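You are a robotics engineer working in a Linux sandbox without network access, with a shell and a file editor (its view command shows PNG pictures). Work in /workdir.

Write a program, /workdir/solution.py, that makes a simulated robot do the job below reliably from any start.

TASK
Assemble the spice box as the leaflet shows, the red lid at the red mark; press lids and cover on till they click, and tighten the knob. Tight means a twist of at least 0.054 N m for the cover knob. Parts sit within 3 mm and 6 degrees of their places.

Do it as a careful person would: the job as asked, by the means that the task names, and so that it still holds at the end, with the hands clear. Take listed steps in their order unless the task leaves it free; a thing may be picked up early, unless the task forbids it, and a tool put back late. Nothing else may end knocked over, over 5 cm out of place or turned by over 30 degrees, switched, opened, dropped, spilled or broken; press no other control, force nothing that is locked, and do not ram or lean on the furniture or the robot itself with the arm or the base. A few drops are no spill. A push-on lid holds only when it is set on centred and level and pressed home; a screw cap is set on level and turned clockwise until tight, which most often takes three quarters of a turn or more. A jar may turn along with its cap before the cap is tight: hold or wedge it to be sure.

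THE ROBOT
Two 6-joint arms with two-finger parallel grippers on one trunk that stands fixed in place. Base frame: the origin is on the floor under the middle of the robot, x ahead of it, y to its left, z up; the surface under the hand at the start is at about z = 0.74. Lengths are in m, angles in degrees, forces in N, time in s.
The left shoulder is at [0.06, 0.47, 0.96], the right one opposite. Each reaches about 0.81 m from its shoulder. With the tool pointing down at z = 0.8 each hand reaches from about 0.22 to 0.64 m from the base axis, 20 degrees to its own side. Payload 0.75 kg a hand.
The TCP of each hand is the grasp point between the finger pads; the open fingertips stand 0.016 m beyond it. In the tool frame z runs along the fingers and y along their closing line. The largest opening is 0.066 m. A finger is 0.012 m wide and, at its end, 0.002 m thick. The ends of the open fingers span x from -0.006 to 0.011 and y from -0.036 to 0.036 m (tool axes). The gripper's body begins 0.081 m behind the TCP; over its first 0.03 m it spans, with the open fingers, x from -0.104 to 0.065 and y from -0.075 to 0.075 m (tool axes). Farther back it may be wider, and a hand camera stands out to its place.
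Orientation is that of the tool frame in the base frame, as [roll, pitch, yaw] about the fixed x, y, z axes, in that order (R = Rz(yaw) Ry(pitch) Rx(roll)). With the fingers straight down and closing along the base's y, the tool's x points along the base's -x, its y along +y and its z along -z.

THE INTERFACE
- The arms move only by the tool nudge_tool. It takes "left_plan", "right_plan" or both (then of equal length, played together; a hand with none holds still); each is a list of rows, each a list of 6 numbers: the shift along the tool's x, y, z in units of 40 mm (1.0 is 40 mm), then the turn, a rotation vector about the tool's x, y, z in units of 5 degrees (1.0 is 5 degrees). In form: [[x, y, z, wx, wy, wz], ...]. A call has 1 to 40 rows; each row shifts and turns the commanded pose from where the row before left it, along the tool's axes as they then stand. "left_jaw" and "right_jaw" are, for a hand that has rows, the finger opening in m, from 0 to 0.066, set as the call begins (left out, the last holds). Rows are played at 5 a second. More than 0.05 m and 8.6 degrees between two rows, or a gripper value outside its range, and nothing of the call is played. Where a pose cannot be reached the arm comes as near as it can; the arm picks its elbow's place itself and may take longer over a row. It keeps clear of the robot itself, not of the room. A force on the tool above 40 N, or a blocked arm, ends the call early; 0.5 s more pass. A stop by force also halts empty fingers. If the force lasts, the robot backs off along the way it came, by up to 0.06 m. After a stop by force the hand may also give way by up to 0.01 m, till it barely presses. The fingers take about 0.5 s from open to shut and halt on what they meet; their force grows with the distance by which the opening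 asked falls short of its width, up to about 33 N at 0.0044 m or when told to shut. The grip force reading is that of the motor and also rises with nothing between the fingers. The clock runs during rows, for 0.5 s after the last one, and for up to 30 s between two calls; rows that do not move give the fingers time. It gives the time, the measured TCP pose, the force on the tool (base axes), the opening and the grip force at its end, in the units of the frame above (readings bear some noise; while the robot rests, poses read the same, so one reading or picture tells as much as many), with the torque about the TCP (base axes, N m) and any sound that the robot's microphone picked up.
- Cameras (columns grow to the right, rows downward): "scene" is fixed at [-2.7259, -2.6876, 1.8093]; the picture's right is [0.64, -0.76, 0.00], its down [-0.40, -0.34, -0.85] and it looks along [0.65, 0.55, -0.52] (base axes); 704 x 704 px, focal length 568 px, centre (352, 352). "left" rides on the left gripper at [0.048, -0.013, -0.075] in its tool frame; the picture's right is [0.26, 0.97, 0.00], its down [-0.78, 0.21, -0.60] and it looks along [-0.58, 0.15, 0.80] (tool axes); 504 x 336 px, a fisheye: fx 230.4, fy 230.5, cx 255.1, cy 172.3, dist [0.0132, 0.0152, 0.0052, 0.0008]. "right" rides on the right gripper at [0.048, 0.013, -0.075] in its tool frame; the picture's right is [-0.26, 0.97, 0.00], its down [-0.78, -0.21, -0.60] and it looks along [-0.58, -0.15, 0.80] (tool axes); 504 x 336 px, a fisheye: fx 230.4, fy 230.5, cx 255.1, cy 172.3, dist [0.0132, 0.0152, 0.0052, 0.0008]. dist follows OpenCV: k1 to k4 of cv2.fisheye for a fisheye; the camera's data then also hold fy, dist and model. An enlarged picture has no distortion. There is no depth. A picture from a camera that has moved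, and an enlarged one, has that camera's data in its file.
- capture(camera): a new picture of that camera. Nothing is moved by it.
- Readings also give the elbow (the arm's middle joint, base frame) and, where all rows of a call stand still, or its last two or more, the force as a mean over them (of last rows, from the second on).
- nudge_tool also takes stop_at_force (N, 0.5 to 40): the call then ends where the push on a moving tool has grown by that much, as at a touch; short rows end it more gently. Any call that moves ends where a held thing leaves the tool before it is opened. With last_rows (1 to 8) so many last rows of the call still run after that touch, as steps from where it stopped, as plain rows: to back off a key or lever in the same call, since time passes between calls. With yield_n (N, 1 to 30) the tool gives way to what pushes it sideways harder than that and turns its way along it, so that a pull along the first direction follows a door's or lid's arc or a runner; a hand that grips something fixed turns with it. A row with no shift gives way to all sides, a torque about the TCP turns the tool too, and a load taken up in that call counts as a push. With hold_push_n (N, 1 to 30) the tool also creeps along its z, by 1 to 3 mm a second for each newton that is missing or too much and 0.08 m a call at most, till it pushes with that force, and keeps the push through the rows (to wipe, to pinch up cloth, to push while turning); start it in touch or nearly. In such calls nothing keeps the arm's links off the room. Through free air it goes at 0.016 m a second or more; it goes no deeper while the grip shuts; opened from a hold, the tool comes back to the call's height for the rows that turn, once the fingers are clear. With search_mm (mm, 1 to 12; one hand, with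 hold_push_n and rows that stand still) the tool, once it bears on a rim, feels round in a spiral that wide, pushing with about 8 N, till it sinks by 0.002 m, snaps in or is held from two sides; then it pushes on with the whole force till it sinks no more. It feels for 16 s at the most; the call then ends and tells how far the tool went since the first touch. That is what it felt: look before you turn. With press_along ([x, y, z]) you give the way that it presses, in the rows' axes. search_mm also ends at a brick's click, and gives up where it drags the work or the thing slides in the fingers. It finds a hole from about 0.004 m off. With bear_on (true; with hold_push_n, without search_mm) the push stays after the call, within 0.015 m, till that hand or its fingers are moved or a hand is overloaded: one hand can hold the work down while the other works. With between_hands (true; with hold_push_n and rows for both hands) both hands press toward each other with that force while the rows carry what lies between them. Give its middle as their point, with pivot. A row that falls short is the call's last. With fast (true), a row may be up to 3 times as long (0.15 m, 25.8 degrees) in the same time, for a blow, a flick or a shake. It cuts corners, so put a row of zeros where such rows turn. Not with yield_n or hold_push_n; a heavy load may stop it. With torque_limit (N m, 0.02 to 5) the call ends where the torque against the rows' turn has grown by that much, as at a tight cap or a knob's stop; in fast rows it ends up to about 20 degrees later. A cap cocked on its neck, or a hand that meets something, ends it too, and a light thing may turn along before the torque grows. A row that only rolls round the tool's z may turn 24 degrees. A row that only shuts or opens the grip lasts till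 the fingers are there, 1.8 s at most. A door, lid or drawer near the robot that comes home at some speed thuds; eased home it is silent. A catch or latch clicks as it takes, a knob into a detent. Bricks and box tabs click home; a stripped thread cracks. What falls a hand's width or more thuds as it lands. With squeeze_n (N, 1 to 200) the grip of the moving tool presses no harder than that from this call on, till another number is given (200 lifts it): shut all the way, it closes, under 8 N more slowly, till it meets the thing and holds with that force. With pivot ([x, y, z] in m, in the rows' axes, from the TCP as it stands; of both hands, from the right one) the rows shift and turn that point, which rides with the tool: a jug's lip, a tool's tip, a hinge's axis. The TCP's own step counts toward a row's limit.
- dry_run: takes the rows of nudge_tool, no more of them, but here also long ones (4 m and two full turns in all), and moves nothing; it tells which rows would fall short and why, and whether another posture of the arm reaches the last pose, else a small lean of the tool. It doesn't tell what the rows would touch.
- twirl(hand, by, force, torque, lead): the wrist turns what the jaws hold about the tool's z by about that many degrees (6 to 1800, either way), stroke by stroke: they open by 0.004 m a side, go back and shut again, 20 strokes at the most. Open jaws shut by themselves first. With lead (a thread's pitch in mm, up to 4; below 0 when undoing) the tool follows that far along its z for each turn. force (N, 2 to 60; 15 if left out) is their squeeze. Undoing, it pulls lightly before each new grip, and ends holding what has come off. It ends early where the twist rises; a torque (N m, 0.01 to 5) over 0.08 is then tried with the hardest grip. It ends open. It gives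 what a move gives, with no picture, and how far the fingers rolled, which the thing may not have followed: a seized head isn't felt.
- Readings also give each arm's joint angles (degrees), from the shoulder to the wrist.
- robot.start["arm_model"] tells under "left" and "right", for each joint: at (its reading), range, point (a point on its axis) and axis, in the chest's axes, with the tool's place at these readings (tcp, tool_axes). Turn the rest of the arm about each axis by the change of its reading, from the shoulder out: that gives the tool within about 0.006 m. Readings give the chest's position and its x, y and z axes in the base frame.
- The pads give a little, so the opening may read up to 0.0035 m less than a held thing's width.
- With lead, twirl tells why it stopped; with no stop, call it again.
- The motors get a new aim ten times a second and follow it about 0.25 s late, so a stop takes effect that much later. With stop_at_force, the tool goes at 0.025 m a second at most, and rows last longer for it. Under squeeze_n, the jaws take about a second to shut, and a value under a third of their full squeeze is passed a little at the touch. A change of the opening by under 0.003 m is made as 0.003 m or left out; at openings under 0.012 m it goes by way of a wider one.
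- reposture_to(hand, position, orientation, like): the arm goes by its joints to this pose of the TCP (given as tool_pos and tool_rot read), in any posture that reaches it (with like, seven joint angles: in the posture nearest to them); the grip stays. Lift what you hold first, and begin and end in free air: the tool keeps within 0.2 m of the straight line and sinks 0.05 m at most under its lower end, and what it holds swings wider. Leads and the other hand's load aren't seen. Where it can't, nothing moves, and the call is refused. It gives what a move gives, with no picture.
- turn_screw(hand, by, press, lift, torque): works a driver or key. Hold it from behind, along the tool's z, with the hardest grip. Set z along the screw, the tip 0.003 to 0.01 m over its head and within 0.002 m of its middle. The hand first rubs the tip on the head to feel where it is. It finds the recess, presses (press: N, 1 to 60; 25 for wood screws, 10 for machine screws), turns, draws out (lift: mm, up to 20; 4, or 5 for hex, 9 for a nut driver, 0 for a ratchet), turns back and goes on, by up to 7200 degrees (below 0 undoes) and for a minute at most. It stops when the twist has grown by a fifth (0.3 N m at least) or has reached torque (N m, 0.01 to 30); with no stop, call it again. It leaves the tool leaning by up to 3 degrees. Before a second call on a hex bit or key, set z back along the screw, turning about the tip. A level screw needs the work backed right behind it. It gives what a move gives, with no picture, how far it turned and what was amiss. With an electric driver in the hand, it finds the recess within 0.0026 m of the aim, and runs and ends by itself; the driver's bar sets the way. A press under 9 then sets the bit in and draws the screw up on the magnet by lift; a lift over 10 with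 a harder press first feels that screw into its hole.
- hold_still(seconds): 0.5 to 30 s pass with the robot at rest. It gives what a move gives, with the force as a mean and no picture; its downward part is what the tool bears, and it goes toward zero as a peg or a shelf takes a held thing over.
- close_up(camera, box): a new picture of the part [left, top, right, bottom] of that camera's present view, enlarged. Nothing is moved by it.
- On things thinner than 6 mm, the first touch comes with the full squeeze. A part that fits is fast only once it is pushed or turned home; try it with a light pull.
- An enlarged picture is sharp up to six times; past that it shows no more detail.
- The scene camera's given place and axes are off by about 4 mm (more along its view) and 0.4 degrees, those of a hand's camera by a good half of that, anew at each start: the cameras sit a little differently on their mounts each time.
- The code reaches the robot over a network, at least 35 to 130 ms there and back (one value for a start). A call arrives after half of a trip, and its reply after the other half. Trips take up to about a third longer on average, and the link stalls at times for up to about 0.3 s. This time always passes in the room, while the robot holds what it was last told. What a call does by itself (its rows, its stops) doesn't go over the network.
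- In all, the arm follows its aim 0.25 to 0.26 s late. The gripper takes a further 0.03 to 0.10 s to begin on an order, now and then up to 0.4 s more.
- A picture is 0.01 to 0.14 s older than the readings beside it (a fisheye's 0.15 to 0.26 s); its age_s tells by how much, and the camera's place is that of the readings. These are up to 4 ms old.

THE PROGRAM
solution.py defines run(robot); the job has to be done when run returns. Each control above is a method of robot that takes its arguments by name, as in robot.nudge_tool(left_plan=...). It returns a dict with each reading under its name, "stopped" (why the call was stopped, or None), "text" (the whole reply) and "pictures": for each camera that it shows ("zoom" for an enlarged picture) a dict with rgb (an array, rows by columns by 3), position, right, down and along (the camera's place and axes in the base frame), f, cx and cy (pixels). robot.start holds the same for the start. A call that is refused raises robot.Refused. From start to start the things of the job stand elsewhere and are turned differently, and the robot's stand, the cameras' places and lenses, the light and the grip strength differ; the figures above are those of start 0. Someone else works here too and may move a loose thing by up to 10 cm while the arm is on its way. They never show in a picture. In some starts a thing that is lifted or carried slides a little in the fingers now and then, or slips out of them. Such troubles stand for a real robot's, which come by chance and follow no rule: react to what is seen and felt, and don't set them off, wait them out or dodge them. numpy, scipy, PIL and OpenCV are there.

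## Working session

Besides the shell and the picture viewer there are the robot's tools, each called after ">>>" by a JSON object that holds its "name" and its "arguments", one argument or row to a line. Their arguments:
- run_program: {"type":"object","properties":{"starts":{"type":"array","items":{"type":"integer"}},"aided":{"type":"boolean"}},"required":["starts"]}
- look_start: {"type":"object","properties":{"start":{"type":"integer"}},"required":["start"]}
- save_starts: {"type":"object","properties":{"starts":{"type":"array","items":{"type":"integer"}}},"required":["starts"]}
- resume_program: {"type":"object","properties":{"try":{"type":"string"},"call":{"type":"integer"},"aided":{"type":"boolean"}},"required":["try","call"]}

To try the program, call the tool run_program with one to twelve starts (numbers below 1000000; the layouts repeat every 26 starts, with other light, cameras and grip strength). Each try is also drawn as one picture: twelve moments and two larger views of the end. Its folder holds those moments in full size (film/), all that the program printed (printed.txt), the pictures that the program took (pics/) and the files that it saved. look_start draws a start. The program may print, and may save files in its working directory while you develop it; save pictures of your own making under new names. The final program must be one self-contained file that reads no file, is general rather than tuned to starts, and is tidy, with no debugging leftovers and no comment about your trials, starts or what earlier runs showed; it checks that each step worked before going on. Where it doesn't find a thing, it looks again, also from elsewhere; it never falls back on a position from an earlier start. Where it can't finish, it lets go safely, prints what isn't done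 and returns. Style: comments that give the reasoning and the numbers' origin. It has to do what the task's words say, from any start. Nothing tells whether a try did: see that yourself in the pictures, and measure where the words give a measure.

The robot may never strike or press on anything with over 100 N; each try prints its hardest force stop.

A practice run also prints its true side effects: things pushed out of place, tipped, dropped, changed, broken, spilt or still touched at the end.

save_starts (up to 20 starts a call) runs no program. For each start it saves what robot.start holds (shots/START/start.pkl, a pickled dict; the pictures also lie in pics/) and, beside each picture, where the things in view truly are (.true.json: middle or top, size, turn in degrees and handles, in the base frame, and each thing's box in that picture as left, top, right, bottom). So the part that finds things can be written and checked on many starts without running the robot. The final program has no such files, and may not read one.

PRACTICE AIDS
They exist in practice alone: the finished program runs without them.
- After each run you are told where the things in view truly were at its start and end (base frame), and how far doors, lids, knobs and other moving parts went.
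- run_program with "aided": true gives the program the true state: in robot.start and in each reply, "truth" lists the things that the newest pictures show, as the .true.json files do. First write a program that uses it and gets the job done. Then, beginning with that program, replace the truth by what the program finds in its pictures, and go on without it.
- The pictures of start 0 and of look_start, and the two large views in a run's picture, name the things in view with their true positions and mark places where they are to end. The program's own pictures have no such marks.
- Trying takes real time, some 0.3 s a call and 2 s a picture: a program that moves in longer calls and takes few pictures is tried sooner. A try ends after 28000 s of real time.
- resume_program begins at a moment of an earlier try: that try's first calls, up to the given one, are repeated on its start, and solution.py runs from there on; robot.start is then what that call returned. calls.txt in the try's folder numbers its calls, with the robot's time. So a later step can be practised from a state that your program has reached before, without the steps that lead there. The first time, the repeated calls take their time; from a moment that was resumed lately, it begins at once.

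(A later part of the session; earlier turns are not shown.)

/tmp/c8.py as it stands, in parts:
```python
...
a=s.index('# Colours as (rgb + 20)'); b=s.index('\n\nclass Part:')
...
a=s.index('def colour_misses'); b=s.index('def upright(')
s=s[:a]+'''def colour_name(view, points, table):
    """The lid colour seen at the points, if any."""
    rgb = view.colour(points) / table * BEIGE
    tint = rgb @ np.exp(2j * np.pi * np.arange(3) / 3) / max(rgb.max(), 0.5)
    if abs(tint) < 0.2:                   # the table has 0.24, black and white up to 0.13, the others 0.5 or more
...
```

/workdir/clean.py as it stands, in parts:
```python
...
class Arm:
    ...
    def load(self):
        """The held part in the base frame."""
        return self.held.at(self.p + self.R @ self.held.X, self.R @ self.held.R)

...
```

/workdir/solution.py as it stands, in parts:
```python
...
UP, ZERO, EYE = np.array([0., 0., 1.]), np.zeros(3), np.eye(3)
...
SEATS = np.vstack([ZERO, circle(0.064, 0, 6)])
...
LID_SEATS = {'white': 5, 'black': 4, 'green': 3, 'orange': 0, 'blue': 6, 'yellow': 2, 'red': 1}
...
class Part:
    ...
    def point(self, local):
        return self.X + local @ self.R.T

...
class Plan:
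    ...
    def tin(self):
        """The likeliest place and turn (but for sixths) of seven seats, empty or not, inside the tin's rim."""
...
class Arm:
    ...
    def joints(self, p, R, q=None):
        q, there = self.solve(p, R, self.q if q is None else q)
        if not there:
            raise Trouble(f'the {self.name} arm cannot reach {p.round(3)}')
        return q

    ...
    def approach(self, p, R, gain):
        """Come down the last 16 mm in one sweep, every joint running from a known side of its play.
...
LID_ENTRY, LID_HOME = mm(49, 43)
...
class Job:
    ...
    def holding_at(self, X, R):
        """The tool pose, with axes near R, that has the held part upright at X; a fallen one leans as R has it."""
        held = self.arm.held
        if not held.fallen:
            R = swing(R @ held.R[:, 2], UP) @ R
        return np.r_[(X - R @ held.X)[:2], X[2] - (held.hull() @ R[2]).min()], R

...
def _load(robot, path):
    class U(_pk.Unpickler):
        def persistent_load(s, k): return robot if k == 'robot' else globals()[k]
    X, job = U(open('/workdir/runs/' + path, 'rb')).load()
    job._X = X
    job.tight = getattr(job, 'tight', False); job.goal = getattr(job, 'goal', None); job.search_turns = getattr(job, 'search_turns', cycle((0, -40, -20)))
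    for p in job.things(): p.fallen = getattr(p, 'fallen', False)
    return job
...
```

```bash
cd /workdir; sed -n 420,720p src/p3.py
```

```text
    def set_down(self, X, R):
        """Stand the held part on the table."""
        arm, part = self.arm, self.arm.held
        self.carry(X + 0.025 * UP, R)
        self.in_hand(arm.look(arm.p, part.kind.radius + 0.03))
        arm.approach(*self.holding_at(X + 0.008 * UP, R), 0.8)
        arm.sink(*self.holding_at(X, R), push=2)
        self.let_go(part.kind.opening if part.fallen else part.kind.release)

    def stand_up(self, part):
        """Take a fallen part to a free spot and turn it so far that it drops onto its foot, or next time will."""
        if part.kind is LID and part.R[2, 2] < 0.6:
            part.kind = OVERTURNED_LID
        moves = [self.righting(arm, part, spot) for spot in self.free_spots(part)[::3][:6] for arm in self.arms]
        move = min(moves, key=lambda move: move.cost, default=None)
        if move is None or move.cost == np.inf:
            raise Trouble(f'there is no way to take up the fallen {part.kind.name}')
        arm = self.use(move.arm)
        self.tried.append((arm, move.take))
        self.pick(part, move.take, (move.spot, move.put))
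        above = np.r_[move.spot[:2], self.headroom() + 0.03]
        arm.travel(*arm.eased(above, arm.facing(above, 10)), above[2])        # the wrist unwinds on the way
        self.lost = move.spot
        self.set_down(move.spot, move.put)

    # -------------------------------------------------------------- fitting parts

    def offset(self, place, doubt):
        """From one picture of both: the held part's foot less a place in the tin."""
        kind = self.arm.held.kind
        view = self.arm.look(self.tin.point(place) + 0.01 * UP, {COVER: 0.16, KNOB: 0.08}.get(kind, 0.11))
        tin = refind(view, self.tin, doubt, (0.6, 0.6, doubt / 2), [self.arm.load()])
        if tin.score < STILL_THERE:
            raise Trouble('the tin is not to be seen where it was')
        self.tin = upright(tin, place)
        return self.in_hand(view, [tin]).X - tin.point(place)

    def line_up(self, place, R):
        """Bring the held part's foot 4 mm over a place in the tin: to 1 mm, at last to the 2 that chamfers take up."""
        for attempt in range(10):
            self.arm.approach(*self.holding_at(self.tin.point(place) + 0.004 * UP, R), 0.3 if attempt else 0.7)
            if norm(self.offset(place, 1.5)[:2]) < 0.001 + 0.0001 * attempt:
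                return
        raise Trouble(f'the {self.arm.held.kind.name} does not come in line with its place')

    def lower(self, place, R):
        """Let a cup or the knob down; it is in if its foot gets to the place."""
        for push in (0, 6, 12):           # N; the knob often hangs on the stud's chamfer at first
            self.arm.sink(*self.holding_at(self.tin.point(place), R), push)
            miss = self.offset(place, 1.5)
            if miss[2] < 0.0022 and norm(miss[:2]) < 0.003:
                return True
        return False

    def press(self, place, R):
        """Push a lid or the cover on, harder each time, till it snaps; but not while it rides on the rim."""
        arm, pose = self.arm, self.holding_at(self.tin.point(place) + 0.001 * UP, R)
        for push in PUSHES:
            reply = arm.sink(*pose, push, may_stop=True)
            if 'snap' in reply['text']:
                return True
            riding = push > PUSHES[0] and arm.p[2] > pose[0][2] + 0.0018          # one that is in is within 1 mm
            if reply['stopped'] or riding:
                break
        return 'snap' in arm.sink(arm.p, arm.R)['text']               # eases off; a late snap is told only now

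    def install(self, seat, entry, home, R):
        arm, kind = self.arm, self.arm.held.kind
        entry, home = seat + entry * UP, seat + home * UP
        self.goal = kind, arm.held.colour, home
        for _ in range(3):
            self.carry(self.tin.point(entry) + {CUP: 0.045, COVER: 0.04}.get(kind, 0.028) * UP, R)
            self.offset(entry, 4)
            self.line_up(entry, R)
            if self.press(home, R) if kind in (LID, COVER) else self.lower(home, R):
                break
            arm.move((arm.p + 0.016 * UP, arm.R), step=0.004)         # straight out, or the tin is dragged along
        else:
            raise Trouble(f'the {kind.name} does not go home')
        pose, arm.held = self.holding_at(self.tin.point(home), R), None
        self.tin.take_in(kind, home)
        arm.sink(*pose)                   # no push is left when the fingers open
        if kind is COVER:
            self.draw_near()
        self.let_go(kind.release)
        self.check_last()
        self.goal = None

    def screwing_arm(self):
        """The arm that best holds its hand upright over the knob, and how far the box had better come toward it."""
        X, needs = self.tin.point((KNOB_ON_STUD + 0.03) * UP), []
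        for arm in self.arms:
            shifts = np.outer(np.arange(0, 0.2, 0.004), unit((arm.shoulder - X) * [1, 1, 0]))
            easy = arm.strain(X + shifts, np.tile(arm.facing(X, 0), (len(shifts), 1, 1))) < 0.1
            needs.append((arm, shifts[np.argmax(easy) if easy.any() else -1]))
        return min(needs, key=lambda need: norm(need[1]))

    def draw_near(self):
        """Slide the closed box by its boss into that arm's reach, by 30 mm at most, so that it keeps its place."""
        arm, shift = self.arm, self.screwing_arm()[1]
        if norm(shift) > 0.005:
            before = arm.p
            arm.move((before + unit(shift) * min(norm(shift), 0.03), arm.R), step=0.004)
            self.tin = self.tin.at(self.tin.X + (arm.p - before) * [1, 1, 0])

    def dropped_in(self):
        """Whether a part that was lost over its place has dropped into it."""
        if not self.goal or self.goal[:2] not in self.missing():
            return False
        kind, colour, home = self.goal
        self.arm.face(self.tin.point(home), 10, 0, 0.2)
        self.tin.take_in(kind, home)
        try:
            self.check_last(4, LID_FOUND if kind is LID else FOUND)
        except Trouble:
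            return False
        if kind in (LID, COVER):          # it has not snapped in, so it is taken up from there and fitted again
            self.tin.take_out_last()
            self.loose.append(Part(kind, self.tin.point(home), colour=colour))
        self.goal = None
        return True

    def check_last(self, doubt=2.5, least=2 * STILL_THERE):
        """See that the part last fitted is in its place, if need be from other sides as well. Returns its height."""
        kind, home = self.tin.contents[-1]
        slack, yaw = np.full(3, 1.5), 1
        if kind is KNOB:                  # it may be anywhere on its thread, and the box may have turned with it
            home, slack, yaw = (KNOB_ON_STUD + KNOB_HOME) / 2 * UP, np.array([0.7, 0.7, 3]), 4
        rest = self.tin.at(self.tin.X)
        rest.take_out_last()
        for turn in (0, 30, -30):
            if turn:
                self.arm.face(rest.point(home), 10, turn, 0.2)
            view = self.arm.look(rest.point(home + kind.height / 2 * UP), kind.radius + 0.06)
            part = Part(kind, rest.point(home))
            rest = upright(refind(view, rest, 4 if turn else doubt, (0.6, 0.6, yaw), [part]), home)
            part = measure(view, part.at(rest.point(home)), slack, 0.5, [rest])
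            miss = part.X - rest.point(home)
            if part.score > least and norm(miss[:2]) < 0.003 and abs(miss[2]) < slack[2] / 500:
                self.tin = self.tin.at(rest.X, rest.R)
                return home[2] + miss[2]
        self.tin = rest
        raise Trouble(f'the {kind.name} is not seen in its place')

    def fetch(self, move):
        self.use(move.arm)
        self.tried += [(move.arm, move.take), (move.arm, move.put)]
        self.pick(move.part, move.take)
        if move.spot is not None:
            self.set_down(move.spot, move.put)
            self.loose.append(self.sight(move.part.at(move.spot), 4))

    def add(self, kind, colour, seat, entry, home):
        """Fetch a part and fit it."""
        for _ in range(3):
            parts = [part for part in self.loose if (part.kind, part.colour) == (kind, colour)]
            if not parts:
                raise Trouble(f'the {kind.name} was not found')
            move = self.choose(parts, self.tin.point(seat + home * UP))
            self.fetch(move)
            if move.spot is None:
                return self.install(seat, entry, home, move.put)
        raise Trouble(f'the {kind.name} did not get to its place')

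    def bring_out_lids(self):
        """A lid close behind the tin is reached across it. That is easier before the cups stand in the way."""
        empty, full = self.tin, self.tin.at(self.tin.X)
        for seat in SEATS:
            full.take_in(CUP, seat + CUP_HOME * UP)
        for lid in [part for part in self.loose if part.kind is LID]:
            X = full.point(SEATS[LID_SEATS[lid.colour]] + LID_HOME * UP)
            self.tin = full
            later = self.direct(lid, X).cost
            self.tin = empty
            if later > AWKWARD and (move := self.relay(lid, X)).cost < later:
                self.fetch(move)

    def stroke(self, height, degrees, step):
        """Grip the knob afresh, its foot being that high in the box, and turn it. Tells if the twist stopped it."""
        arm = self.arm
        arm.set_jaw(KNOB.opening)
        arm.roll(-160 - np.degrees(arm.q[5]) * arm.clockwise, 20)     # the joint's range ends at 175 degrees
        # With the fingertips 11 mm over the foot, the pads are on the rim and clear of the cover's boss.
        p, R = arm.eased(self.tin.point((height + 0.011 + FINGER[0, 2]) * UP), swing(arm.R[:, 2], -UP) @ arm.R)
        for attempt in range(6):
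            lean = np.degrees(norm(arm.R[:, 2] - R[:, 2]))
            if apart(arm.p, p) < 0.002 and abs(arm.p[2] - p[2]) < 0.003 and lean < 1.2:
                break
            arm.approach(p, R, 0.5)
        else:
            raise Trouble('the hand does not come to rest round the knob')
        self.grasp(KNOB)
        return 'torque' in (arm.roll(degrees, step, torque_limit=TWIST, may_stop=True)['stopped'] or '')

    def tighten(self):
        """Screw the knob down by strokes of the last joint, with the hand upright on the stud's axis."""
        X = self.tin.point((KNOB_ON_STUD + 0.045) * UP)
        arm = self.use(self.screwing_arm()[0])
        arm.travel(X + 0.025 * UP, arm.facing(X, 10), self.headroom(), 0.066)
        self.check_last(4)
        arm.move(arm.eased(self.tin.point((KNOB_ON_STUD + 0.03) * UP), arm.facing(X, 0)), step=0.01)
        height, tight = self.check_last(1.5), False
        for _ in range(12):               # six turns of a 1 mm thread take seven strokes
            # A stop in a fast stroke may be the box's inertia, so a slow twist has to stop as well.
            tight = self.stroke(height, 320, 10) and self.stroke(height, 20, 2)
            if tight:
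                break
            height = max(KNOB_HOME, height - 0.001 * 320 / 360)
        arm.set_jaw(KNOB.opening)
        arm.roll(-np.degrees(arm.q[5]) * arm.clockwise, 20)
        arm.move((arm.p + 0.04 * UP, arm.facing(X, 10)), step=0.01)
        self.tight = tight and self.check_last(4) < KNOB_HOME + 0.002
        if not self.tight:
            raise Trouble('the knob is not tight')

    # -------------------------------------------------------------- the whole

    def free_hand(self):
        """Put back what the hand holds, and rise."""
        arm = self.arm
        if arm.held:
            self.set_down(*self.origin)
        else:
            self.let_go(min(max(arm.width, 0.025) + 0.007, 0.066))

    def prepare(self):
        for arm in self.arms:
            arm.park()
            arm.check_camera()
        self.find_tin(3)
        self.calibrate()
        self.survey()

    def take_stock(self):
        """After a failure: empty the hand, find everything again, and stand up what has fallen."""
        self.free_hand()
        if not self.ground:
            return
        self.find_tin(0.6)
        for _ in range(4):
            self.survey()
            if not self.missing() or self.dropped_in():
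                return
            self.stand_up(self.find_fallen())
        raise Trouble('a fallen part does not stay upright')

    def centre_cup(self):
        self.bring_out_lids()
        self.add(CUP, None, SEATS[0], CUP_ENTRY, CUP_HOME)

    def outer_cup(self):
        """Far seats first, so that the camera behind the hand has a free view."""
        free = [seat for seat in SEATS if all(apart(seat, place) > 0 for _, place in self.tin.contents)]
        seat = max(free, key=lambda seat: apart(self.tin.point(seat), self.arms[1].shoulder))
        self.add(CUP, None, seat, CUP_ENTRY, CUP_HOME)

    def steps(self):
        """What is still to be done, in the leaflet's order, going by what the tin holds."""
        steps = [('finding the parts', self.prepare),
                 ('the centre cup', self.centre_cup),
                 *((f'outer cup {k}', self.outer_cup) for k in range(1, 7)),
                 *((f'the {colour} lid', partial(self.add, LID, colour, SEATS[seat], LID_ENTRY, LID_HOME))
                   for colour, seat in LID_SEATS.items()),
                 ('the cover', partial(self.add, COVER, None, ZERO, COVER_ENTRY, COVER_HOME)),
                 ('the knob', partial(self.add, KNOB, None, ZERO, KNOB_ENTRY, KNOB_ON_STUD)),
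                 ('tightening the knob', self.tighten)]
        return steps[1 + len(self.tin.contents) + self.tight:] if self.ground else steps

    def withdraw(self):
        """Leave the work with both hands empty and clear of it."""
        for step in (self.free_hand, self.free_hand, partial(self.let_go, 0.066), self.arm.park):
            try:
                if self.arm.held or self.arm.width < 0.04 or step == self.arm.park:
                    step()
            except Trouble as trouble:
                print(f'withdrawing: {trouble}')

    def run(self):
        """Go through the steps; each may fail five times."""
        failures, in_order = Counter(), True
        while (steps := self.steps()) and failures[steps[0][0]] < 6:
            name, step = steps[0]
            try:
                if in_order:
                    step()
                    self.tried = []
                else:
                    self.take_stock()
                in_order = True
            except Trouble as trouble:
                print(f'{name}: {trouble}')
                failures[name] += 1
                if in_order:
                    in_order, self.lost = False, self.arm.p
        self.withdraw()
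        print('Not done: ' + ', '.join(name for name, _ in steps) + '.' if steps else 'The spice box is assembled.')


def run(robot):
    Job(robot).run()
```

```bash
cd /workdir; cat e_miss.py; cat e.py; cat src/dev.py; sed -n 80,200p runs/058_start114/out.txt; ls runs/058_start114 | head; sed -n 268,278p runs/058_start114/calls.txt | cut -c1-400
```

```text
# experiment: the first try of each lid and of the cover is set off centre
_X = dict(k=0, last=None)
_MISS = [(-3.5, 0), (3.5, 0), (-3, 2), (0, 3.5), (-3.5, 0), (3, -2), (-4, 0), (-3.5, 0)]
_press0 = Job.press
def _press(self, place, R):
    arm = self.arm
    key = (arm.held.kind.name, arm.held.colour)
    d = ZERO
    if _X['last'] != key:
        _X['last'] = key
        a, b = _MISS[_X['k'] % 8]; _X['k'] += 1
        u = unit((self.tin.point(place) - arm.shoulder) * [1, 1, 0])
        d = (a * u + b * np.cross(UP, u)) / 1000
        print('   # FORCED', a, b)
        entry = place + ((LID_ENTRY - LID_HOME) if arm.held.kind is LID else (COVER_ENTRY - COVER_HOME)) * UP
        arm.approach(*self.holding_at(self.tin.point(entry) + 0.004 * UP + d, R), 0.)
    ok = _press0(self, place + d @ self.tin.R, R)
    if not ok:
        arm.look(arm.p, 0.05)
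        print('   # TRUE', [(o['name'], o['tilt'], o['centre']) for o in _S['truth'] if o['tilt']])
    return ok
Job.press = _press
def _ff0(self): raise RuntimeError('stop the experiment')
Job.find_fallen = _ff0

# experiment: the first try of each lid and of the cover is set off centre
_X = dict(k=0, last=None)
_MISS = [(-3.5, 0), (3.5, 0), (-3, 2), (0, 3.5), (-3.5, 0), (3, -2), (-4, 0), (-3.5, 0)]
_press0 = Job.press
def _press(self, place, R):
    arm = self.arm
    key = (arm.held.kind.name, arm.held.colour)
    d = ZERO
    if _X['last'] != key:
        _X['last'] = key
        a, b = _MISS[_X['k'] % 8]; _X['k'] += 1
        u = unit((self.tin.point(place) - arm.shoulder) * [1, 1, 0])
        d = (a * u + b * np.cross(UP, u)) / 1000
        print('   # FORCED', a, b)
        entry = place + ((LID_ENTRY - LID_HOME) if arm.held.kind is LID else (COVER_ENTRY - COVER_HOME)) * UP
        arm.approach(*self.holding_at(self.tin.point(entry) + 0.004 * UP + d, R), 0.)
    ok = _press0(self, place + d @ self.tin.R, R)
    if not ok:
        arm.look(arm.p, 0.05)
        print('   # TRUE', [(o['name'], o['tilt'], o['centre']) for o in _S['truth'] if o['tilt']])
    return ok
Job.press = _press
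def _ff0(self): raise RuntimeError('stop the experiment')
Job.find_fallen = _ff0
def run(robot):
    job = _state(robot, '057_start114', 244)
    job.run()


# ---- development wrapper: logs every call ----
import pickle as _pk, re as _re, sys as _sys, traceback as _tb, time as _time
np.set_printoptions(suppress=True, linewidth=170, precision=1, floatmode='fixed')
_S = dict(n=0, shot=0, truth={}, log=[], job=None)
class _Log:
    def __init__(s, robot):
        s._r = robot; s.start = robot.start; s.Refused = robot.Refused
        s._add('start', {}, robot.start)
    def _add(s, name, k, r):
        d = {a: b for a, b in r.items() if a != 'pictures'}
        d['pictures'] = {c: {a: b for a, b in p.items() if a != 'rgb'} for c, p in r.get('pictures', {}).items()}
        for c, p in r.get('pictures', {}).items():
            if c != 'scene' and name != 'nudge_tool':
                d['pictures'][c]['png'] = cv2.imencode('.jpg', p['rgb'][:, :, ::-1], [1, 97])[1]
                p['n'] = _S['n']
        if 'truth' in r: _S['truth'] = r['truth']
        _S['log'].append((name, k, d))
    def __getattr__(s, name):
        f = getattr(s._r, name)
        def g(**k):
            r = f(**k); _S['n'] += 1
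            s._add(name, k, r)
            ex = [l for l in r['text'].split('\n') if not _re.match(r'(clock|left_|right_|chest|\w+ joints allow|[\d.]+ times|picture)', l) and l.strip()]
            ex = [l.replace('; the commanded pose is now the measured one', '') for l in ex if l != 'taken' and not l.startswith('stops so far')]
            if ex: print('   #%d' % _S['n'], ' / '.join(ex)[:300])
            return r
        return g
_fit = fit
_FITS = []
def fit(view, part, shift, lean, others=(), axes=EYE, starts=24):
    f = _fit(view, part, shift, lean, others, axes, starts)
    t = ''
    T = [o for o in _S['truth'] if o['name'].endswith(part.kind.name)]
    if T:
        o = min(T, key=lambda o: apart(np.array(o['centre']), f.X))
        t = 'T%s' % ((f.X - [*o['centre'][:2], o['foot_top_z'][0]]) * 1000).round().astype(int) + (' tilt%d' % o['tilt'] if o['tilt'] else '')
    print('    #%d fit %s %.2f v%.1f d%s lean%s %s' % (view.picture.get('n', 0), part.colour or part.kind.name, f.score, f.shown, (f.X - part.X) * 1000, np.degrees(f.R[:2, 2]), t))
    _FITS.append((view.picture.get('n', 0), view.R, view.t, f.kind.name, f.X, f.R, f.solids, f.score, part.X, part.R, shift, lean, axes, [(o.X, o.R, o.solids) for o in others]))
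    return f
def _wrap(cls, name, before=None, after=None):
    f = getattr(cls, name)
    def g(self, *a, **k):
        if before: print(before(self, *a, **k))
        r = f(self, *a, **k)
        if after: print(after(self, r, *a, **k))
        return r
    setattr(cls, name, g)
def _tt(arm, R, X): return '%.0f/%.0f' % (np.degrees(np.arcsin(R[2, 0]) * -1), (bearing(-R[:, 0]) - bearing(X - arm.shoulder) + 180) % 360 - 180)
_wrap(Arm, 'check_camera', after=lambda s, r: ' camera %s %s %.2f' % (s.name, (s.camera_t - s.wide.t) * 1000, s.camera_score))
_wrap(Job, 'calibrate', after=lambda s, r: 'CAL ' + ' '.join('%s %s %s' % (a.name, np.degrees(a.errors), a.offset * 1000) for a in s.arms) + ' tin %s %.1f' % (s.tin.X * 1000, bearing(s.tin.R[:, 0])))
_colour_name = colour_name
def colour_name(view, points, table):
    print('    fit colour %s %s %s' % (_colour_name(view, points, table), np.nan_to_num(view.colour(points) / table * BEIGE * 100).astype(int), (points.mean(0)[:2] * 1000).round().astype(int)))
    return _colour_name(view, points, table)
_wrap(Job, 'scan', before=lambda s: '  scan #%d %s' % (_S['n'], s.arm.name))
_wrap(Job, 'survey', before=lambda s: 'SURVEY #%d' % _S['n'], after=lambda s, r: 'SURVEYED #%d missing %s' % (_S['n'], [(k.name, c) for k, c in s.missing()]))
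_wrap(Job, 'fetch', before=lambda s, m: 'PLAN #%d %s %s %s c%.1f %s %s' % (_S['n'], m.part.colour or m.part.kind.name, (m.part.X[:2] * 1000).round().astype(int), m.arm.name, m.cost, _tt(m.arm, m.take, m.part.X), '' if m.spot is None else 'RELAY %s' % (m.spot * 1000)))
_wrap(Job, 'pick', after=lambda s, r, *a: '  picked w%.1f held %s' % (s.arm.width * 1000, s.arm.held.X * 1000))
_wrap(Job, 'offset', after=lambda s, r, *a: '  offset %s' % (r * 1000))
_wrap(Job, 'check_last', after=lambda s, r, *a: '  h%.1f' % (r * 1000))
_wrap(Arm, 'sink', after=lambda s, r, p, R, push=0, **k: '  sink push %s err %s F%s' % (push, (s.p - p) * 1000, np.array(r[s.name + '_force'])))
_wrap(Job, 'stroke', after=lambda s, r, h, *a: '  stroke h%.1f %s J6 %.0f w%.1f M%.2f d%s' % ((h - KNOB_HOME) * 1000, r, np.degrees(s.arm.q[5]), s.arm.width * 1000, _S['log'][-1][2][s.arm.name + '_wrist_torque'][2], (s.arm.p - s.tin.point((h + .0274) * UP)) * 1000))
_wrap(Arm, 'approach', after=lambda s, r, p, R, gain: '  app %s trim %s q %s way %s' % ((s.p - p) * 1000, (np.degrees(s.trim) * 100).round().astype(int), np.degrees(s.q).round().astype(int), s.way.astype(int)[1:3]))
class _Pk(_pk.Pickler):
    def persistent_id(s, o):
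        if isinstance(o, _Log): return 'robot'
        if isinstance(o, Kind): return 'OVERTURNED_LID' if o is OVERTURNED_LID else o.name.upper()
        for c in (Job, Arm, View, Part):
            if o is c: return c.__name__
_steps = Job.steps
def _st(self):
    r = _steps(self)
    with open('state_%d.pkl' % _S['n'], 'wb') as f: _Pk(f).dump(('', self))
    if r: print('STEP #%d %s' % (_S['n'], r[0][0]))
    return r
Job.steps = _st
def _pose(p): return '%s %s axis %s %.2f' % (p.colour or p.kind.name, (p.hull().mean(0) * 1000).round().astype(int), (p.R[:, 2] * 100).round().astype(int), p.score)
def _sb(s, p):
    with open('state_%d.pkl' % _S['n'], 'wb') as f: _Pk(f).dump(('', s))
    return 'STANDUP #%d %s' % (_S['n'], _pose(p))
_wrap(Job, 'stand_up', before=_sb)
_wrap(Job, 'set_down', before=lambda s, X, R: '  set_down %s %s %s lean %.0f' % (s.arm.name, X * 1000, _tt(s.arm, R, X), np.degrees(np.arccos(min(1, (R @ s.arm.held.R)[2, 2])))))
def _sf(s, r, X, turn, g=()):
    with open('seek_%d.pkl' % (_S['n'] - 2), 'wb') as f: _Pk(f).dump((X, s))
    return '  seek #%d %s/%d: %.2f %s' % (_S['n'] - 2, (X[:2] * 1000).round().astype(int), turn, r[1], _pose(r[0]) if r[1] > .4 else '')
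_wrap(Job, 'search', after=_sf)
def _ff(s):
    with open('state_%d.pkl' % _S['n'], 'wb') as f: _Pk(f).dump(('', s))
    return 'FINDFALLEN #%d' % _S['n']
_wrap(Job, 'find_fallen', before=_ff)
_wrap(Job, 'dropped_in', after=lambda s, r: 'DROPPEDIN #%d %s' % (_S['n'], r))
_credit = Job.credit
def _cr(s, view, part, table):
    c = _credit(s, view, part, table)
    if c > 0.35: print('    fit credit %.2f %s' % (c, _pose(part)))
    return c
Job.credit = _cr
def _load(robot, path):
    class U(_pk.Unpickler):
        def persistent_load(s, k): return robot if k == 'robot' else globals()[k]
    X, job = U(open('/workdir/runs/' + path, 'rb')).load()
    job._X = X
    job.tight = getattr(job, 'tight', False); job.goal = getattr(job, 'goal', None); job.search_turns = getattr(job, 'search_turns', cycle((0, -40, -20)))
    for p in job.things(): p.fallen = getattr(p, 'fallen', False)
    return job
def _state(robot, path, n):
    _S['n'] = n; _S['log'] += [_S['log'][0]] * n
    return _load(robot, '%s/state_%d.pkl' % (path, n))
_run = run
def run(robot):
    L = _Log(robot)
    out = _sys.stdout; _sys.stdout = open('out.txt', 'w')
    t0 = _time.process_time()
    try: _run(L)
    except Exception: _tb.print_exc(file=_sys.stdout)
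    finally:
        print('calls', _S['n'], 'cpu %.0f' % (_time.process_time() - t0))
        _sys.stdout.close(); _sys.stdout = out
        _pk.dump(_S['log'], open('log.pkl', 'wb')); _pk.dump(_FITS, open('fits.pkl', 'wb'))
        print(''.join(l for l in open('out.txt') if l[0].islower() or l.startswith(('The', 'Not', 'Trace')))[-700:])
    fit colour blue [ 33  60 107] [603  31]
  scan #293 right
    fit colour green [31 81 40] [ 728 -333]
    #295 fit green 0.48 v1.0 d[0.3 0.9 0.1] lean[ 0.1 -0.2] T[-1  4  0]
  scan #296 right
  scan #298 right
  scan #301 left
    fit colour black [28 29 31] [605 -24]
    #303 fit black 0.40 v1.0 d[ 2.9 -1.2 -1.0] lean[-0.0 -0.4] T[ 3  1 -1]
  scan #304 left
    fit colour yellow [138 112  28] [641 121]
    #306 fit yellow 0.43 v0.6 d[ 1.0  1.0 -0.1] lean[-0.1 -0.4] T[-1 -1  0]
  scan #307 left
  scan #309 left
  scan #311 left
  scan #313 left
  scan #315 left
    fit colour blue [ 30  55 112] [616  37]
    #317 fit blue 0.48 v1.0 d[ 1.4  0.2 -1.2] lean[ 0.1 -0.3] T[ 0  1 -1]
SURVEYED #317 missing []
STEP #317 the black lid
PLAN #317 black [608 -25] right c2.2 40/20 
    #320 fit black 0.17 v1.0 d[ 5.5 -6.8  1.7] lean[-0.1 -0.2] T[ 8 -6  2]
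    #320 fit black 0.20 v1.0 d[-5.2 -7.4  2.5] lean[0.4 0.5] T[ 8 -7  3]
    #320 fit black 0.05 v1.0 d[-0.9  5.1 -2.7] lean[ 0.4 -0.1] T[ 7 15 -3]
    #320 fit black 0.04 v1.0 d[4.9 1.5 2.4] lean[-0.0  0.0] T[ 3 11  2]
    #320 fit black 0.03 v1.0 d[4.8 0.9 6.5] lean[-0.5  0.1] T[-2  2  6]
    #320 fit black 0.50 v1.0 d[ 8.3 -0.5  4.1] lean[0.2 0.1] T[ 6 -8  4]
    #320 fit black 0.51 v1.0 d[-1.7 -0.5  4.1] lean[0.2 0.1] T[ 6 -8  4]
  app [-1.7 -1.3 -8.1] trim [ -2  47  -9  24   1 -52] q [ 33  63  47  30  35 -37] way [ 1 -1]
    #322 fit black 0.52 v1.0 d[ 0.1  0.2 -0.0] lean[ 0.1 -0.1] T[ 6 -8  4]
  sink push 0 err [-0.4 -0.6 -2.4] F[-6.5 -5.5  2.6]
    #326 fit black 0.47 v0.6 d[0.5 0.6 0.5] lean[0.3 0.5] T[ 6 -8  5] tilt1
    #326 fit black -0.00 v0.7 d[-0.0 -0.0 -0.0] lean[0.2 0.7] T[ 7 -9  5] tilt1
  picked w13.4 held [14.0 -0.1 24.8]
    #328 fit tin 0.03 v0.3 d[ 4.2 -1.0 -1.9] lean[0.3 0.1] T[ 1 -2 -1]
    #328 fit tin 0.25 v0.3 d[ 2.5 -7.9  3.1] lean[ 0.4 -0.3] T[ 8 -9  4]
    #328 fit tin 0.05 v0.4 d[ 6.8  2.8 -7.3] lean[0.1 0.1] T[ 8  9 -7]
    #328 fit tin 0.03 v0.3 d[ 6.2 -1.0  3.6] lean[-1.0  0.2] T[-1  5  4]
    #328 fit tin 0.04 v0.3 d[ 5.4 -0.9 -0.4] lean[-0.5  0.0] T[-5 -2  0]
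    #328 fit tin 0.04 v0.3 d[ 2.6  5.0 -0.6] lean[ 0.2 -0.2] T[-4 -3  0]
    #328 fit tin 0.25 v0.3 d[ 6.5 -1.0  3.1] lean[ 0.4 -0.3] T[ 8 -9  4]
    #328 fit black 0.46 v0.6 d[ 0.2  0.2 -0.1] lean[-0.5 -0.6] T[ 9 -9  4]
    #328 fit black 0.43 v0.6 d[0.0 0.0 0.0] lean[-0.4 -0.5] T[ 8 -9  4]
  offset [-9.5  9.7 28.5]
  app [-0.6 -0.1 -4.5] trim [ -8  13   5  69  -2 -95] q [ 38  43  82  43  24 -53] way [1 1]
    #330 fit tin 0.25 v0.3 d[-0.5 -0.2  0.7] lean[ 0.4 -0.3] T[ 8 -9  4]
    #330 fit black 0.40 v0.6 d[-0.1 -0.1  0.0] lean[0.4 0.4] T[ 8 -9  4] tilt1
    #330 fit black 0.40 v0.6 d[-0.0  0.0 -0.0] lean[0.3 0.4] T[ 8 -9  4] tilt1
  offset [-0.6 -0.3 -0.8]
  sink push 8 err [0.2 0.1 0.1] F[-0.9 -1.2 10.0]
  sink push 18 err [ 0.5  0.1 -0.7] F[-0.9 -0.5 14.4]
   #333 heard: snap
  sink push 28 err [ 0.4 -0.4 -1.9] F[ 2.2  0.2 20.1]
  sink push 0 err [ 0.4 -0.1 -0.5] F[1.2 1.2 1.3]
    #337 fit tin 0.28 v0.3 d[-1.2  0.6  0.5] lean[ 0.4 -0.2] T[ 7 -9  4]
    #337 fit lid 0.50 v1.0 d[-0.4 -0.2  0.3] lean[ 0.3 -0.2] T[ 8 -8  4]
  h43.3
STEP #337 the green lid
PLAN #337 green [ 728 -332] right c1.2 30/0 
    #339 fit green 0.48 v1.0 d[  2.0 -11.2  -0.0] lean[ 0.2 -0.2] T[ 1 -8  0]
  app [-0.3  1.6  2.7] trim [-11  43 -23  37  10 -53] q [10 61 46  5 43  2] way [1 1]
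    #341 fit green 0.50 v1.0 d[ 0.0 -0.3  0.2] lean[ 0.2 -0.2] T[ 1 -8  0]
  sink push 0 err [-3.5  1.6 -3.1] F[-6.3 -1.9  2.1]
    #345 fit green 0.51 v0.6 d[1.0 0.2 0.5] lean[0.2 0.0] T[ 1 -7  1]
    #345 fit green 0.01 v0.7 d[ 0.0 -0.0  0.0] lean[0.4 0.3] T[ 1 -9  0]
  picked w13.4 held [ 8.3 -0.0 27.5]
    #347 fit tin 0.25 v0.5 d[-5.1  0.4 -3.0] lean[ 0.4 -0.5] T[ 2 -9  1]
    #347 fit green 0.53 v0.6 d[-0.1 -0.0 -0.0] lean[-0.2 -0.3] T[ 4 -8  1]
    #347 fit green 0.53 v0.6 d[-0.0  0.0 -0.0] lean[-0.3 -0.4] T[ 4 -8  1]
  offset [ 5.0  3.1 34.9]
  app [ 0.8  0.4 -0.6] trim [ -9  21  17  35 -35 -38] q [41 34 93  1 24  7] way [1 1]
    #349 fit tin 0.23 v0.4 d[0.1 0.5 0.4] lean[ 0.4 -0.5] T[ 2 -9  0]
    #349 fit green 0.48 v0.6 d[-0.2 -0.1  0.1] lean[0.3 0.4] T[ 4 -8  0] tilt1
    #349 fit green 0.49 v0.6 d[-0.0  0.0 -0.0] lean[0.2 0.3] T[ 5 -8  0] tilt1
  offset [0.2 0.1 3.6]
   # FORCED 3.5 0
  app [ 0.4  0.6 -0.7] trim [ -9  21  17  35 -35 -38] q [41 34 93  1 24  7] way [1 1]
  sink push 8 err [0.1 2.6 3.3] F[-0.7 -0.5 10.7]
  sink push 18 err [-0.8 -0.1  1.4] F[-2.4 -2.9 18.7]
  sink push 28 err [-0.9 -0.3  0.9] F[ 0.4 -0.3 24.0]
  sink push 38 err [-1.4 -0.4  0.7] F[ 1.7  0.1 30.7]
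  sink push 48 err [-1.7 -0.5  0.3] F[ 2.6  2.5 36.7]
  sink push 0 err [-0.3  0.1  0.5] F[ 0.2 -1.6  5.3]
   # TRUE [('green cup lid', 9, [0.477, -0.093, 0.797])]
    #360 fit tin 0.25 v0.5 d[-0.6  0.4  0.6] lean[-0.3  0.1] T[  2 -10   0]
    #360 fit green 0.43 v0.6 d[1.9 1.7 1.7] lean[-7.5 -6.1] T[ 6 -7  6] tilt10
    #360 fit green 0.15 v0.6 d[-0.0 -0.0 -0.0] lean[-0.7 -0.2] T[ 4 -9  4] tilt10
  offset [ 4.6  1.8 31.0]
  app [-1.4 -1.0 -2.5] trim [ -8   4  22  29 -68 -47] q [40 37 85  3 39  5] way [1 1]
    #362 fit tin 0.21 v0.4 d[-1.5  2.5 -0.1] lean[ 0.1 -0.1] T[ 0 -7  0]
    #362 fit green 0.41 v0.5 d[-0.0  0.1  0.2] lean[0.1 0.1] T[ 3 -6  1] tilt2
    #362 fit green 0.42 v0.5 d[-0.0  0.0 -0.0] lean[0.5 0.4] T[ 3 -6  1] tilt2
  offset [-0.9 -4.0  1.7]
  app [0.6 0.6 1.3] trim [ -8   4  30  32 -75 -46] q [41 37 84  3 39  5] way [1 1]
    #364 fit tin 0.20 v0.4 d[ 0.1 -0.3  0.1] lean[-0.1  0.0] T[ 1 -8  0]
    #364 fit green 0.44 v0.5 d[0.1 0.1 0.1] lean[-0.6 -0.3] T[ 3 -6  1] tilt1
    #364 fit green 0.44 v0.5 d[-0.0 -0.0 -0.0] lean[-0.1  0.0] T[ 3 -6  1] tilt1
  offset [0.4 0.9 5.2]
  sink push 8 err [-1.3 -0.9 -0.1] F[-2.3 -3.4  9.4]
   #366 heard: snap
  sink push 18 err [-0.8 -0.6 -1.1] F[-0.9 -1.1 15.1]
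  sink push 0 err [-0.7 -0.2  0.1] F[-0.4 -0.1  4.6]
    #370 fit tin 0.24 v0.4 d[-0.7  1.2  0.7] lean[ 0.4 -0.7] T[ 0 -6  1]
    #370 fit lid 0.46 v1.0 d[-1.3  0.4  0.7] lean[ 0.0 -0.2] T[ 2 -5  1]
  h43.7
STEP #370 the orange lid
PLAN #370 orange [ 640 -239] right c0.5 15/0 
    #372 fit orange 0.43 v1.0 d[-0.9 -3.6  0.9] lean[ 0.0 -0.0] T[ 1 -5  1]
  app [ 1.1 -0.5  1.9] trim [ -5  14  34  38 -73 -28] q [20 57 50  4 58  3] way [1 1]
    #374 fit orange 0.48 v1.0 d[ 0.2 -0.4 -0.1] lean[ 0.3 -0.1] T[ 1 -5  1]
  sink push 0 err [-3.0 -0.5 -3.7] F[-5.9 -2.3  0.8]
    #378 fit orange 0.54 v0.7 d[ 0.5  0.2 -0.0] lean[-0.1  0.2] T[ 1 -5  1]
    #378 fit orange 0.08 v0.7 d[0.0 0.0 0.0] lean[-0.0  0.3] T[ 1 -6  1]
  picked w13.7 held [ 3.8 -0.0 27.0]
    #380 fit tin 0.27 v0.6 d[ 1.1  2.2 -0.5] lean[-0.4  0.0] T[ 1 -5  0]
    #380 fit orange 0.50 v0.6 d[-0.0 -0.1  0.0] lean[ 0.1 -0.4] T[ 1 -4  1]
    #380 fit orange 0.50 v0.6 d[ 0.0 -0.0 -0.0] lean[ 0.1 -0.5] T[ 1 -4  1]
  offset [-3.0  0.3 30.3]
  app [ 0.1  0.5 -0.7] trim [  0   5  39  12 -67  10] q [47 43 72  5 51  3] way [1 1]
    #382 fit tin 0.23 v0.5 d[ 0.8 -0.2  0.8] lean[-0.4 -0.0] T[ 2 -5  0]
calls.txt
film
film.png
fits.pkl
log.pkl
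out.txt
pics
printed.txt
solution.py
state_244.pkl
268 411.1 s close_up
269 413.2 s nudge_tool
270 415.0 s nudge_tool
271 415.1 s close_up
272 417.9 s nudge_tool
273 417.9 s close_up
274 421.2 s nudge_tool
275 421.3 s close_up
276 423.8 s nudge_tool
277 426.4 s nudge_tool
278 428.1 s nudge_tool
```

```bash
cd /workdir; grep -n -B14 -A6 "cover is not to be seen" runs/058_start114/out.txt | cut -c1-200; grep -n "fit cover" runs/058_start114/out.txt | cut -c1-200 | head -30; cat mk.sh; sed -n 1,30p t59.py
```

```text
343-    #480 fit cover 0.04 v1.0 d[8.5 3.5 3.3] lean[-0.3 -0.1] T[34 48  3]
344-    #480 fit cover 0.02 v0.7 d[0.0 0.2 0.2] lean[-0.4 -0.4] T[34 48  4]
345-    #480 fit cover 0.04 v1.0 d[4.2 2.8 3.5] lean[-0.2 -0.0] T[40 48  3]
346-    #480 fit cover 0.01 v0.7 d[0.2 0.5 0.2] lean[-0.4 -0.4] T[40 48  4]
347-    #480 fit cover 0.01 v1.0 d[ 4.8 -1.9  0.8] lean[ 0.1 -0.0] T[36 52  1]
348-    #480 fit cover 0.00 v0.7 d[0.2 0.0 0.2] lean[-0.1 -0.1] T[36 52  1]
349-    #480 fit cover 0.03 v1.0 d[6.9 7.0 3.6] lean[-0.1 -0.1] T[28 60  4]
350-    #480 fit cover 0.02 v0.7 d[ 0.1 -0.1  0.1] lean[-0.3  0.1] T[28 60  4]
351-    #480 fit cover 0.01 v1.0 d[-4.7 -1.2  0.8] lean[0.0 0.0] T[11 44  1]
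352-    #480 fit cover 0.01 v0.7 d[ 0.4 -0.7  0.2] lean[-0.1  0.6] T[12 43  1]
353-    #480 fit cover 0.01 v1.0 d[-1.3 -3.7  0.5] lean[ 0.1 -0.0] T[20 32  1]
354-    #480 fit cover 0.01 v0.7 d[-0.4 -0.4 -0.0] lean[0.4 0.3] T[19 32  0]
355-    #480 fit cover 0.03 v1.0 d[9.2 5.4 2.0] lean[-0.4 -0.2] T[40 41  2]
356-    #480 fit cover 0.02 v0.7 d[ 0.7 -0.3 -0.1] lean[-1.0  0.1] T[41 41  2]
357:the cover: the cover is not to be seen where it was
358-STEP #480 the cover
359-    #484 fit tin 0.35 v0.8 d[-1.7 -0.7  0.7] lean[-0.5 -0.3] T[-3 -1  1]
360-    #484 fit tin 0.18 v0.9 d[-3.0  0.3  1.0] lean[-0.2 -0.5] T[-33 -58   1]
361-    #485 fit tin 0.34 v0.9 d[-0.3 -0.3  0.4] lean[-0.4 -0.1] T[-3 -2  1]
362-SURVEY #485
363-  scan #486 right
67:    #285 fit cover 0.46 v1.0 d[ 1.1 -1.2 -1.2] lean[ 0.2 -0.3] T[ 3 -3 -1]
68:    #285 fit cover 0.21 v1.0 d[-0.3 -0.3  0.2] lean[0.3 0.0] T[ 3 -3 -1]
343:    #480 fit cover 0.04 v1.0 d[8.5 3.5 3.3] lean[-0.3 -0.1] T[34 48  3]
344:    #480 fit cover 0.02 v0.7 d[0.0 0.2 0.2] lean[-0.4 -0.4] T[34 48  4]
345:    #480 fit cover 0.04 v1.0 d[4.2 2.8 3.5] lean[-0.2 -0.0] T[40 48  3]
346:    #480 fit cover 0.01 v0.7 d[0.2 0.5 0.2] lean[-0.4 -0.4] T[40 48  4]
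347:    #480 fit cover 0.01 v1.0 d[ 4.8 -1.9  0.8] lean[ 0.1 -0.0] T[36 52  1]
348:    #480 fit cover 0.00 v0.7 d[0.2 0.0 0.2] lean[-0.1 -0.1] T[36 52  1]
349:    #480 fit cover 0.03 v1.0 d[6.9 7.0 3.6] lean[-0.1 -0.1] T[28 60  4]
350:    #480 fit cover 0.02 v0.7 d[ 0.1 -0.1  0.1] lean[-0.3  0.1] T[28 60  4]
351:    #480 fit cover 0.01 v1.0 d[-4.7 -1.2  0.8] lean[0.0 0.0] T[11 44  1]
352:    #480 fit cover 0.01 v0.7 d[ 0.4 -0.7  0.2] lean[-0.1  0.6] T[12 43  1]
353:    #480 fit cover 0.01 v1.0 d[-1.3 -3.7  0.5] lean[ 0.1 -0.0] T[20 32  1]
354:    #480 fit cover 0.01 v0.7 d[-0.4 -0.4 -0.0] lean[0.4 0.3] T[19 32  0]
355:    #480 fit cover 0.03 v1.0 d[9.2 5.4 2.0] lean[-0.4 -0.2] T[40 41  2]
356:    #480 fit cover 0.02 v0.7 d[ 0.7 -0.3 -0.1] lean[-1.0  0.1] T[41 41  2]
369:    #493 fit cover 0.06 v1.0 d[ 3.3 -3.5  1.4] lean[-0.0 -0.2] T[388 171   1]
370:    #493 fit cover 0.04 v1.0 d[0.1 1.0 0.2] lean[-0.3 -0.7] T[388 172   2]
374:    #498 fit cover 0.42 v1.0 d[ 4.1  1.7 -1.8] lean[0.2 0.0] T[-1  7 -2]
375:    #498 fit cover 0.21 v0.8 d[-0.1 -0.0  0.1] lean[0.2 0.0] T[-1  7 -2]
379:    #500 fit cover 0.54 v1.0 d[ 1.4 -9.9 -1.8] lean[ 0.2 -0.0] T[ 0 -3 -2]
380:    #500 fit cover 0.25 v0.7 d[ 0.1 -0.2  0.3] lean[-0.0  0.1] T[ 1 -3 -2]
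382:    #502 fit cover 0.50 v1.0 d[ 0.2 -0.7  0.8] lean[-0.2 -0.2] T[ 1 -4 -1]
383:    #502 fit cover 0.25 v0.7 d[-0.6 -0.1  0.4] lean[ 0.1 -0.1] T[ 0 -4  0]
385:    #506 fit cover 0.55 v0.7 d[ 1.6  0.1 -0.4] lean[-0.2  0.6] T[ 0 -3  0]
386:    #506 fit cover 0.45 v0.4 d[-0.9  0.4  0.3] lean[0.4 0.3] T[-1 -3  0]
387:    #506 fit cover 0.16 v0.7 d[0.0 0.0 0.0] lean[0.5 0.7] T[-1 -3  1]
388:    #506 fit cover 0.25 v0.4 d[0.0 0.0 0.0] lean[0.5 0.7] T[-1 -3  1]
391:    #508 fit cover 0.51 v0.7 d[ 0.5  0.7 -0.3] lean[-0.3 -1.2] T[ 1 -1  5] tilt1
392:    #508 fit cover 0.55 v0.5 d[-0.9 -0.8  0.4] lean[ 0.3 -0.8] T[ 0 -2  6] tilt1
cat src/p1.py src/p2.py src/p3.py > clean.py
cat clean.py $1 src/dev.py > solution.py && python3 -c "import solution"
from t57 import *
for d in sys.argv[1:]:
    d=d.rstrip('/'); L,F,view=rebuild(d)
    for f in F:
        if f[3] in('lid',) and np.broadcast_to(f[10],3)[1]==0.25:
            T=[o for o in L[f[0]][2].get('truth',[]) if o['name'].endswith(f[3]) and o['tilt']>2]
            if not T: continue
            v=view(f); p,others=parts(f); s='%s %d true %d was %.2f lean %.1f |'%(d[5:],f[0],T[0]['tilt'],f[7],np.degrees(np.arccos(f[5][2,2])))
            for sw in (-12,-8,-4,4,8,12):
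                R=turned(np.radians(sw)*f[12][:,1])@f[5]; g=LID.grip*UP
                q=p.at(f[4]+f[5]@g-R@g,R)
                b=fit(v,q,(2,.25,2),(.2,1.5,.2),others,f[12])
                s+=' %.2f %.1f |'%(b.score,np.degrees(np.arccos(b.R[2,2])))
            print(s)
```

```bash
cd /workdir; cat > t60.py <<'E'
import solution as S, numpy as np, pickle
from solution import *
class Rb:
    Refused=Exception
    def nudge_tool(s,**k):
        rows=np.array([v for a,v in k.items() if a.endswith('plan')][0])
        print(np.c_[norm(rows[:,:3],axis=1)*40, norm(rows[:,3:],axis=1)*5]); raise SystemExit
job=S._load(Rb(),'058_start114/state_273.pkl')
arm=job.arm
print(np.degrees(arm.q), np.degrees(arm.aim), arm.held.R[:,2])
R=arm.R
place=SEATS[LID_SEATS['black']]+LID_ENTRY*UP
p,R=job.holding_at(job.tin.point(place)+0.004*UP,R)
print(np.degrees(arm.joints(p+0.016*UP,R)),np.degrees(arm.joints(p,R)))
arm.approach(p,R,0.3)
E
python3 t60.py; grep -h "  app " runs/04[89]*/out.txt | wc -l
```

```text
[42.9 41.1 83.0  1.0 19.6  7.0] [43.0 40.7 82.7  2.4 19.5  5.6] [-0.8 -0.0 -0.7]
[ 43.2  36.9  93.9 -69.0   1.5  76.9] [  43.3   38.9   93.6 -115.5    1.8  123.6]
[[31.4 10.3]
 [19.0  6.9]
 [ 0.0  0.0]
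 [11.5  1.0]
 [ 3.5  0.1]
 [ 3.5  0.1]
 [ 3.5  0.1]
 [ 3.8  0.1]
 [ 0.0  0.0]
 [ 0.0  0.0]]
0grep: runs/04[89]*/out.txt: No such file or directory
```

```bash
cd /workdir; cat > t61.py <<'E'
import pickle,glob,numpy as np
out=[]
for f in sorted(glob.glob('runs/0[345]*/log.pkl')):
    L=pickle.load(open(f,'rb'))
    for i in range(1,len(L)):
        n,k,d=L[i]
        if n!='nudge_tool': continue
        side='left' if 'left_plan' in k else 'right'
        r=np.array(k[side+'_plan'])
        if 9<=len(r)<=13 and abs(r[-2:]).max()<1e-9 and (abs(np.linalg.norm(r[-6:-2,:3],axis=1)*40-3.8)<1.2).all():
            j=i-1
            while j>0 and side+'_joint angles' not in L[j][2]: j-=1
            if L[j][0]=='start': continue
            dq=abs(np.array(d[side+'_joint angles'])-L[j][2][side+'_joint angles']).max()
            out.append((dq,f[5:-8],i))
out.sort(reverse=True); print(len(out)); [print('%.1f %s %d'%o) for o in out[:15]]
E
python3 t61.py
```

```text
2286
53.3 031_start1 12
20.4 043_start64 492
18.0 056_start21 584
17.8 058_start114 446
14.5 056_start21 508
13.3 042_start62 339
12.9 058_start114 361
11.1 042_start81 121
10.4 056_start21 431
9.8 057_start122 138
9.5 056_start21 506
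9.2 047_start89 106
9.2 035_start26 397
8.9 050_start73 98
8.7 057_start114 389
```

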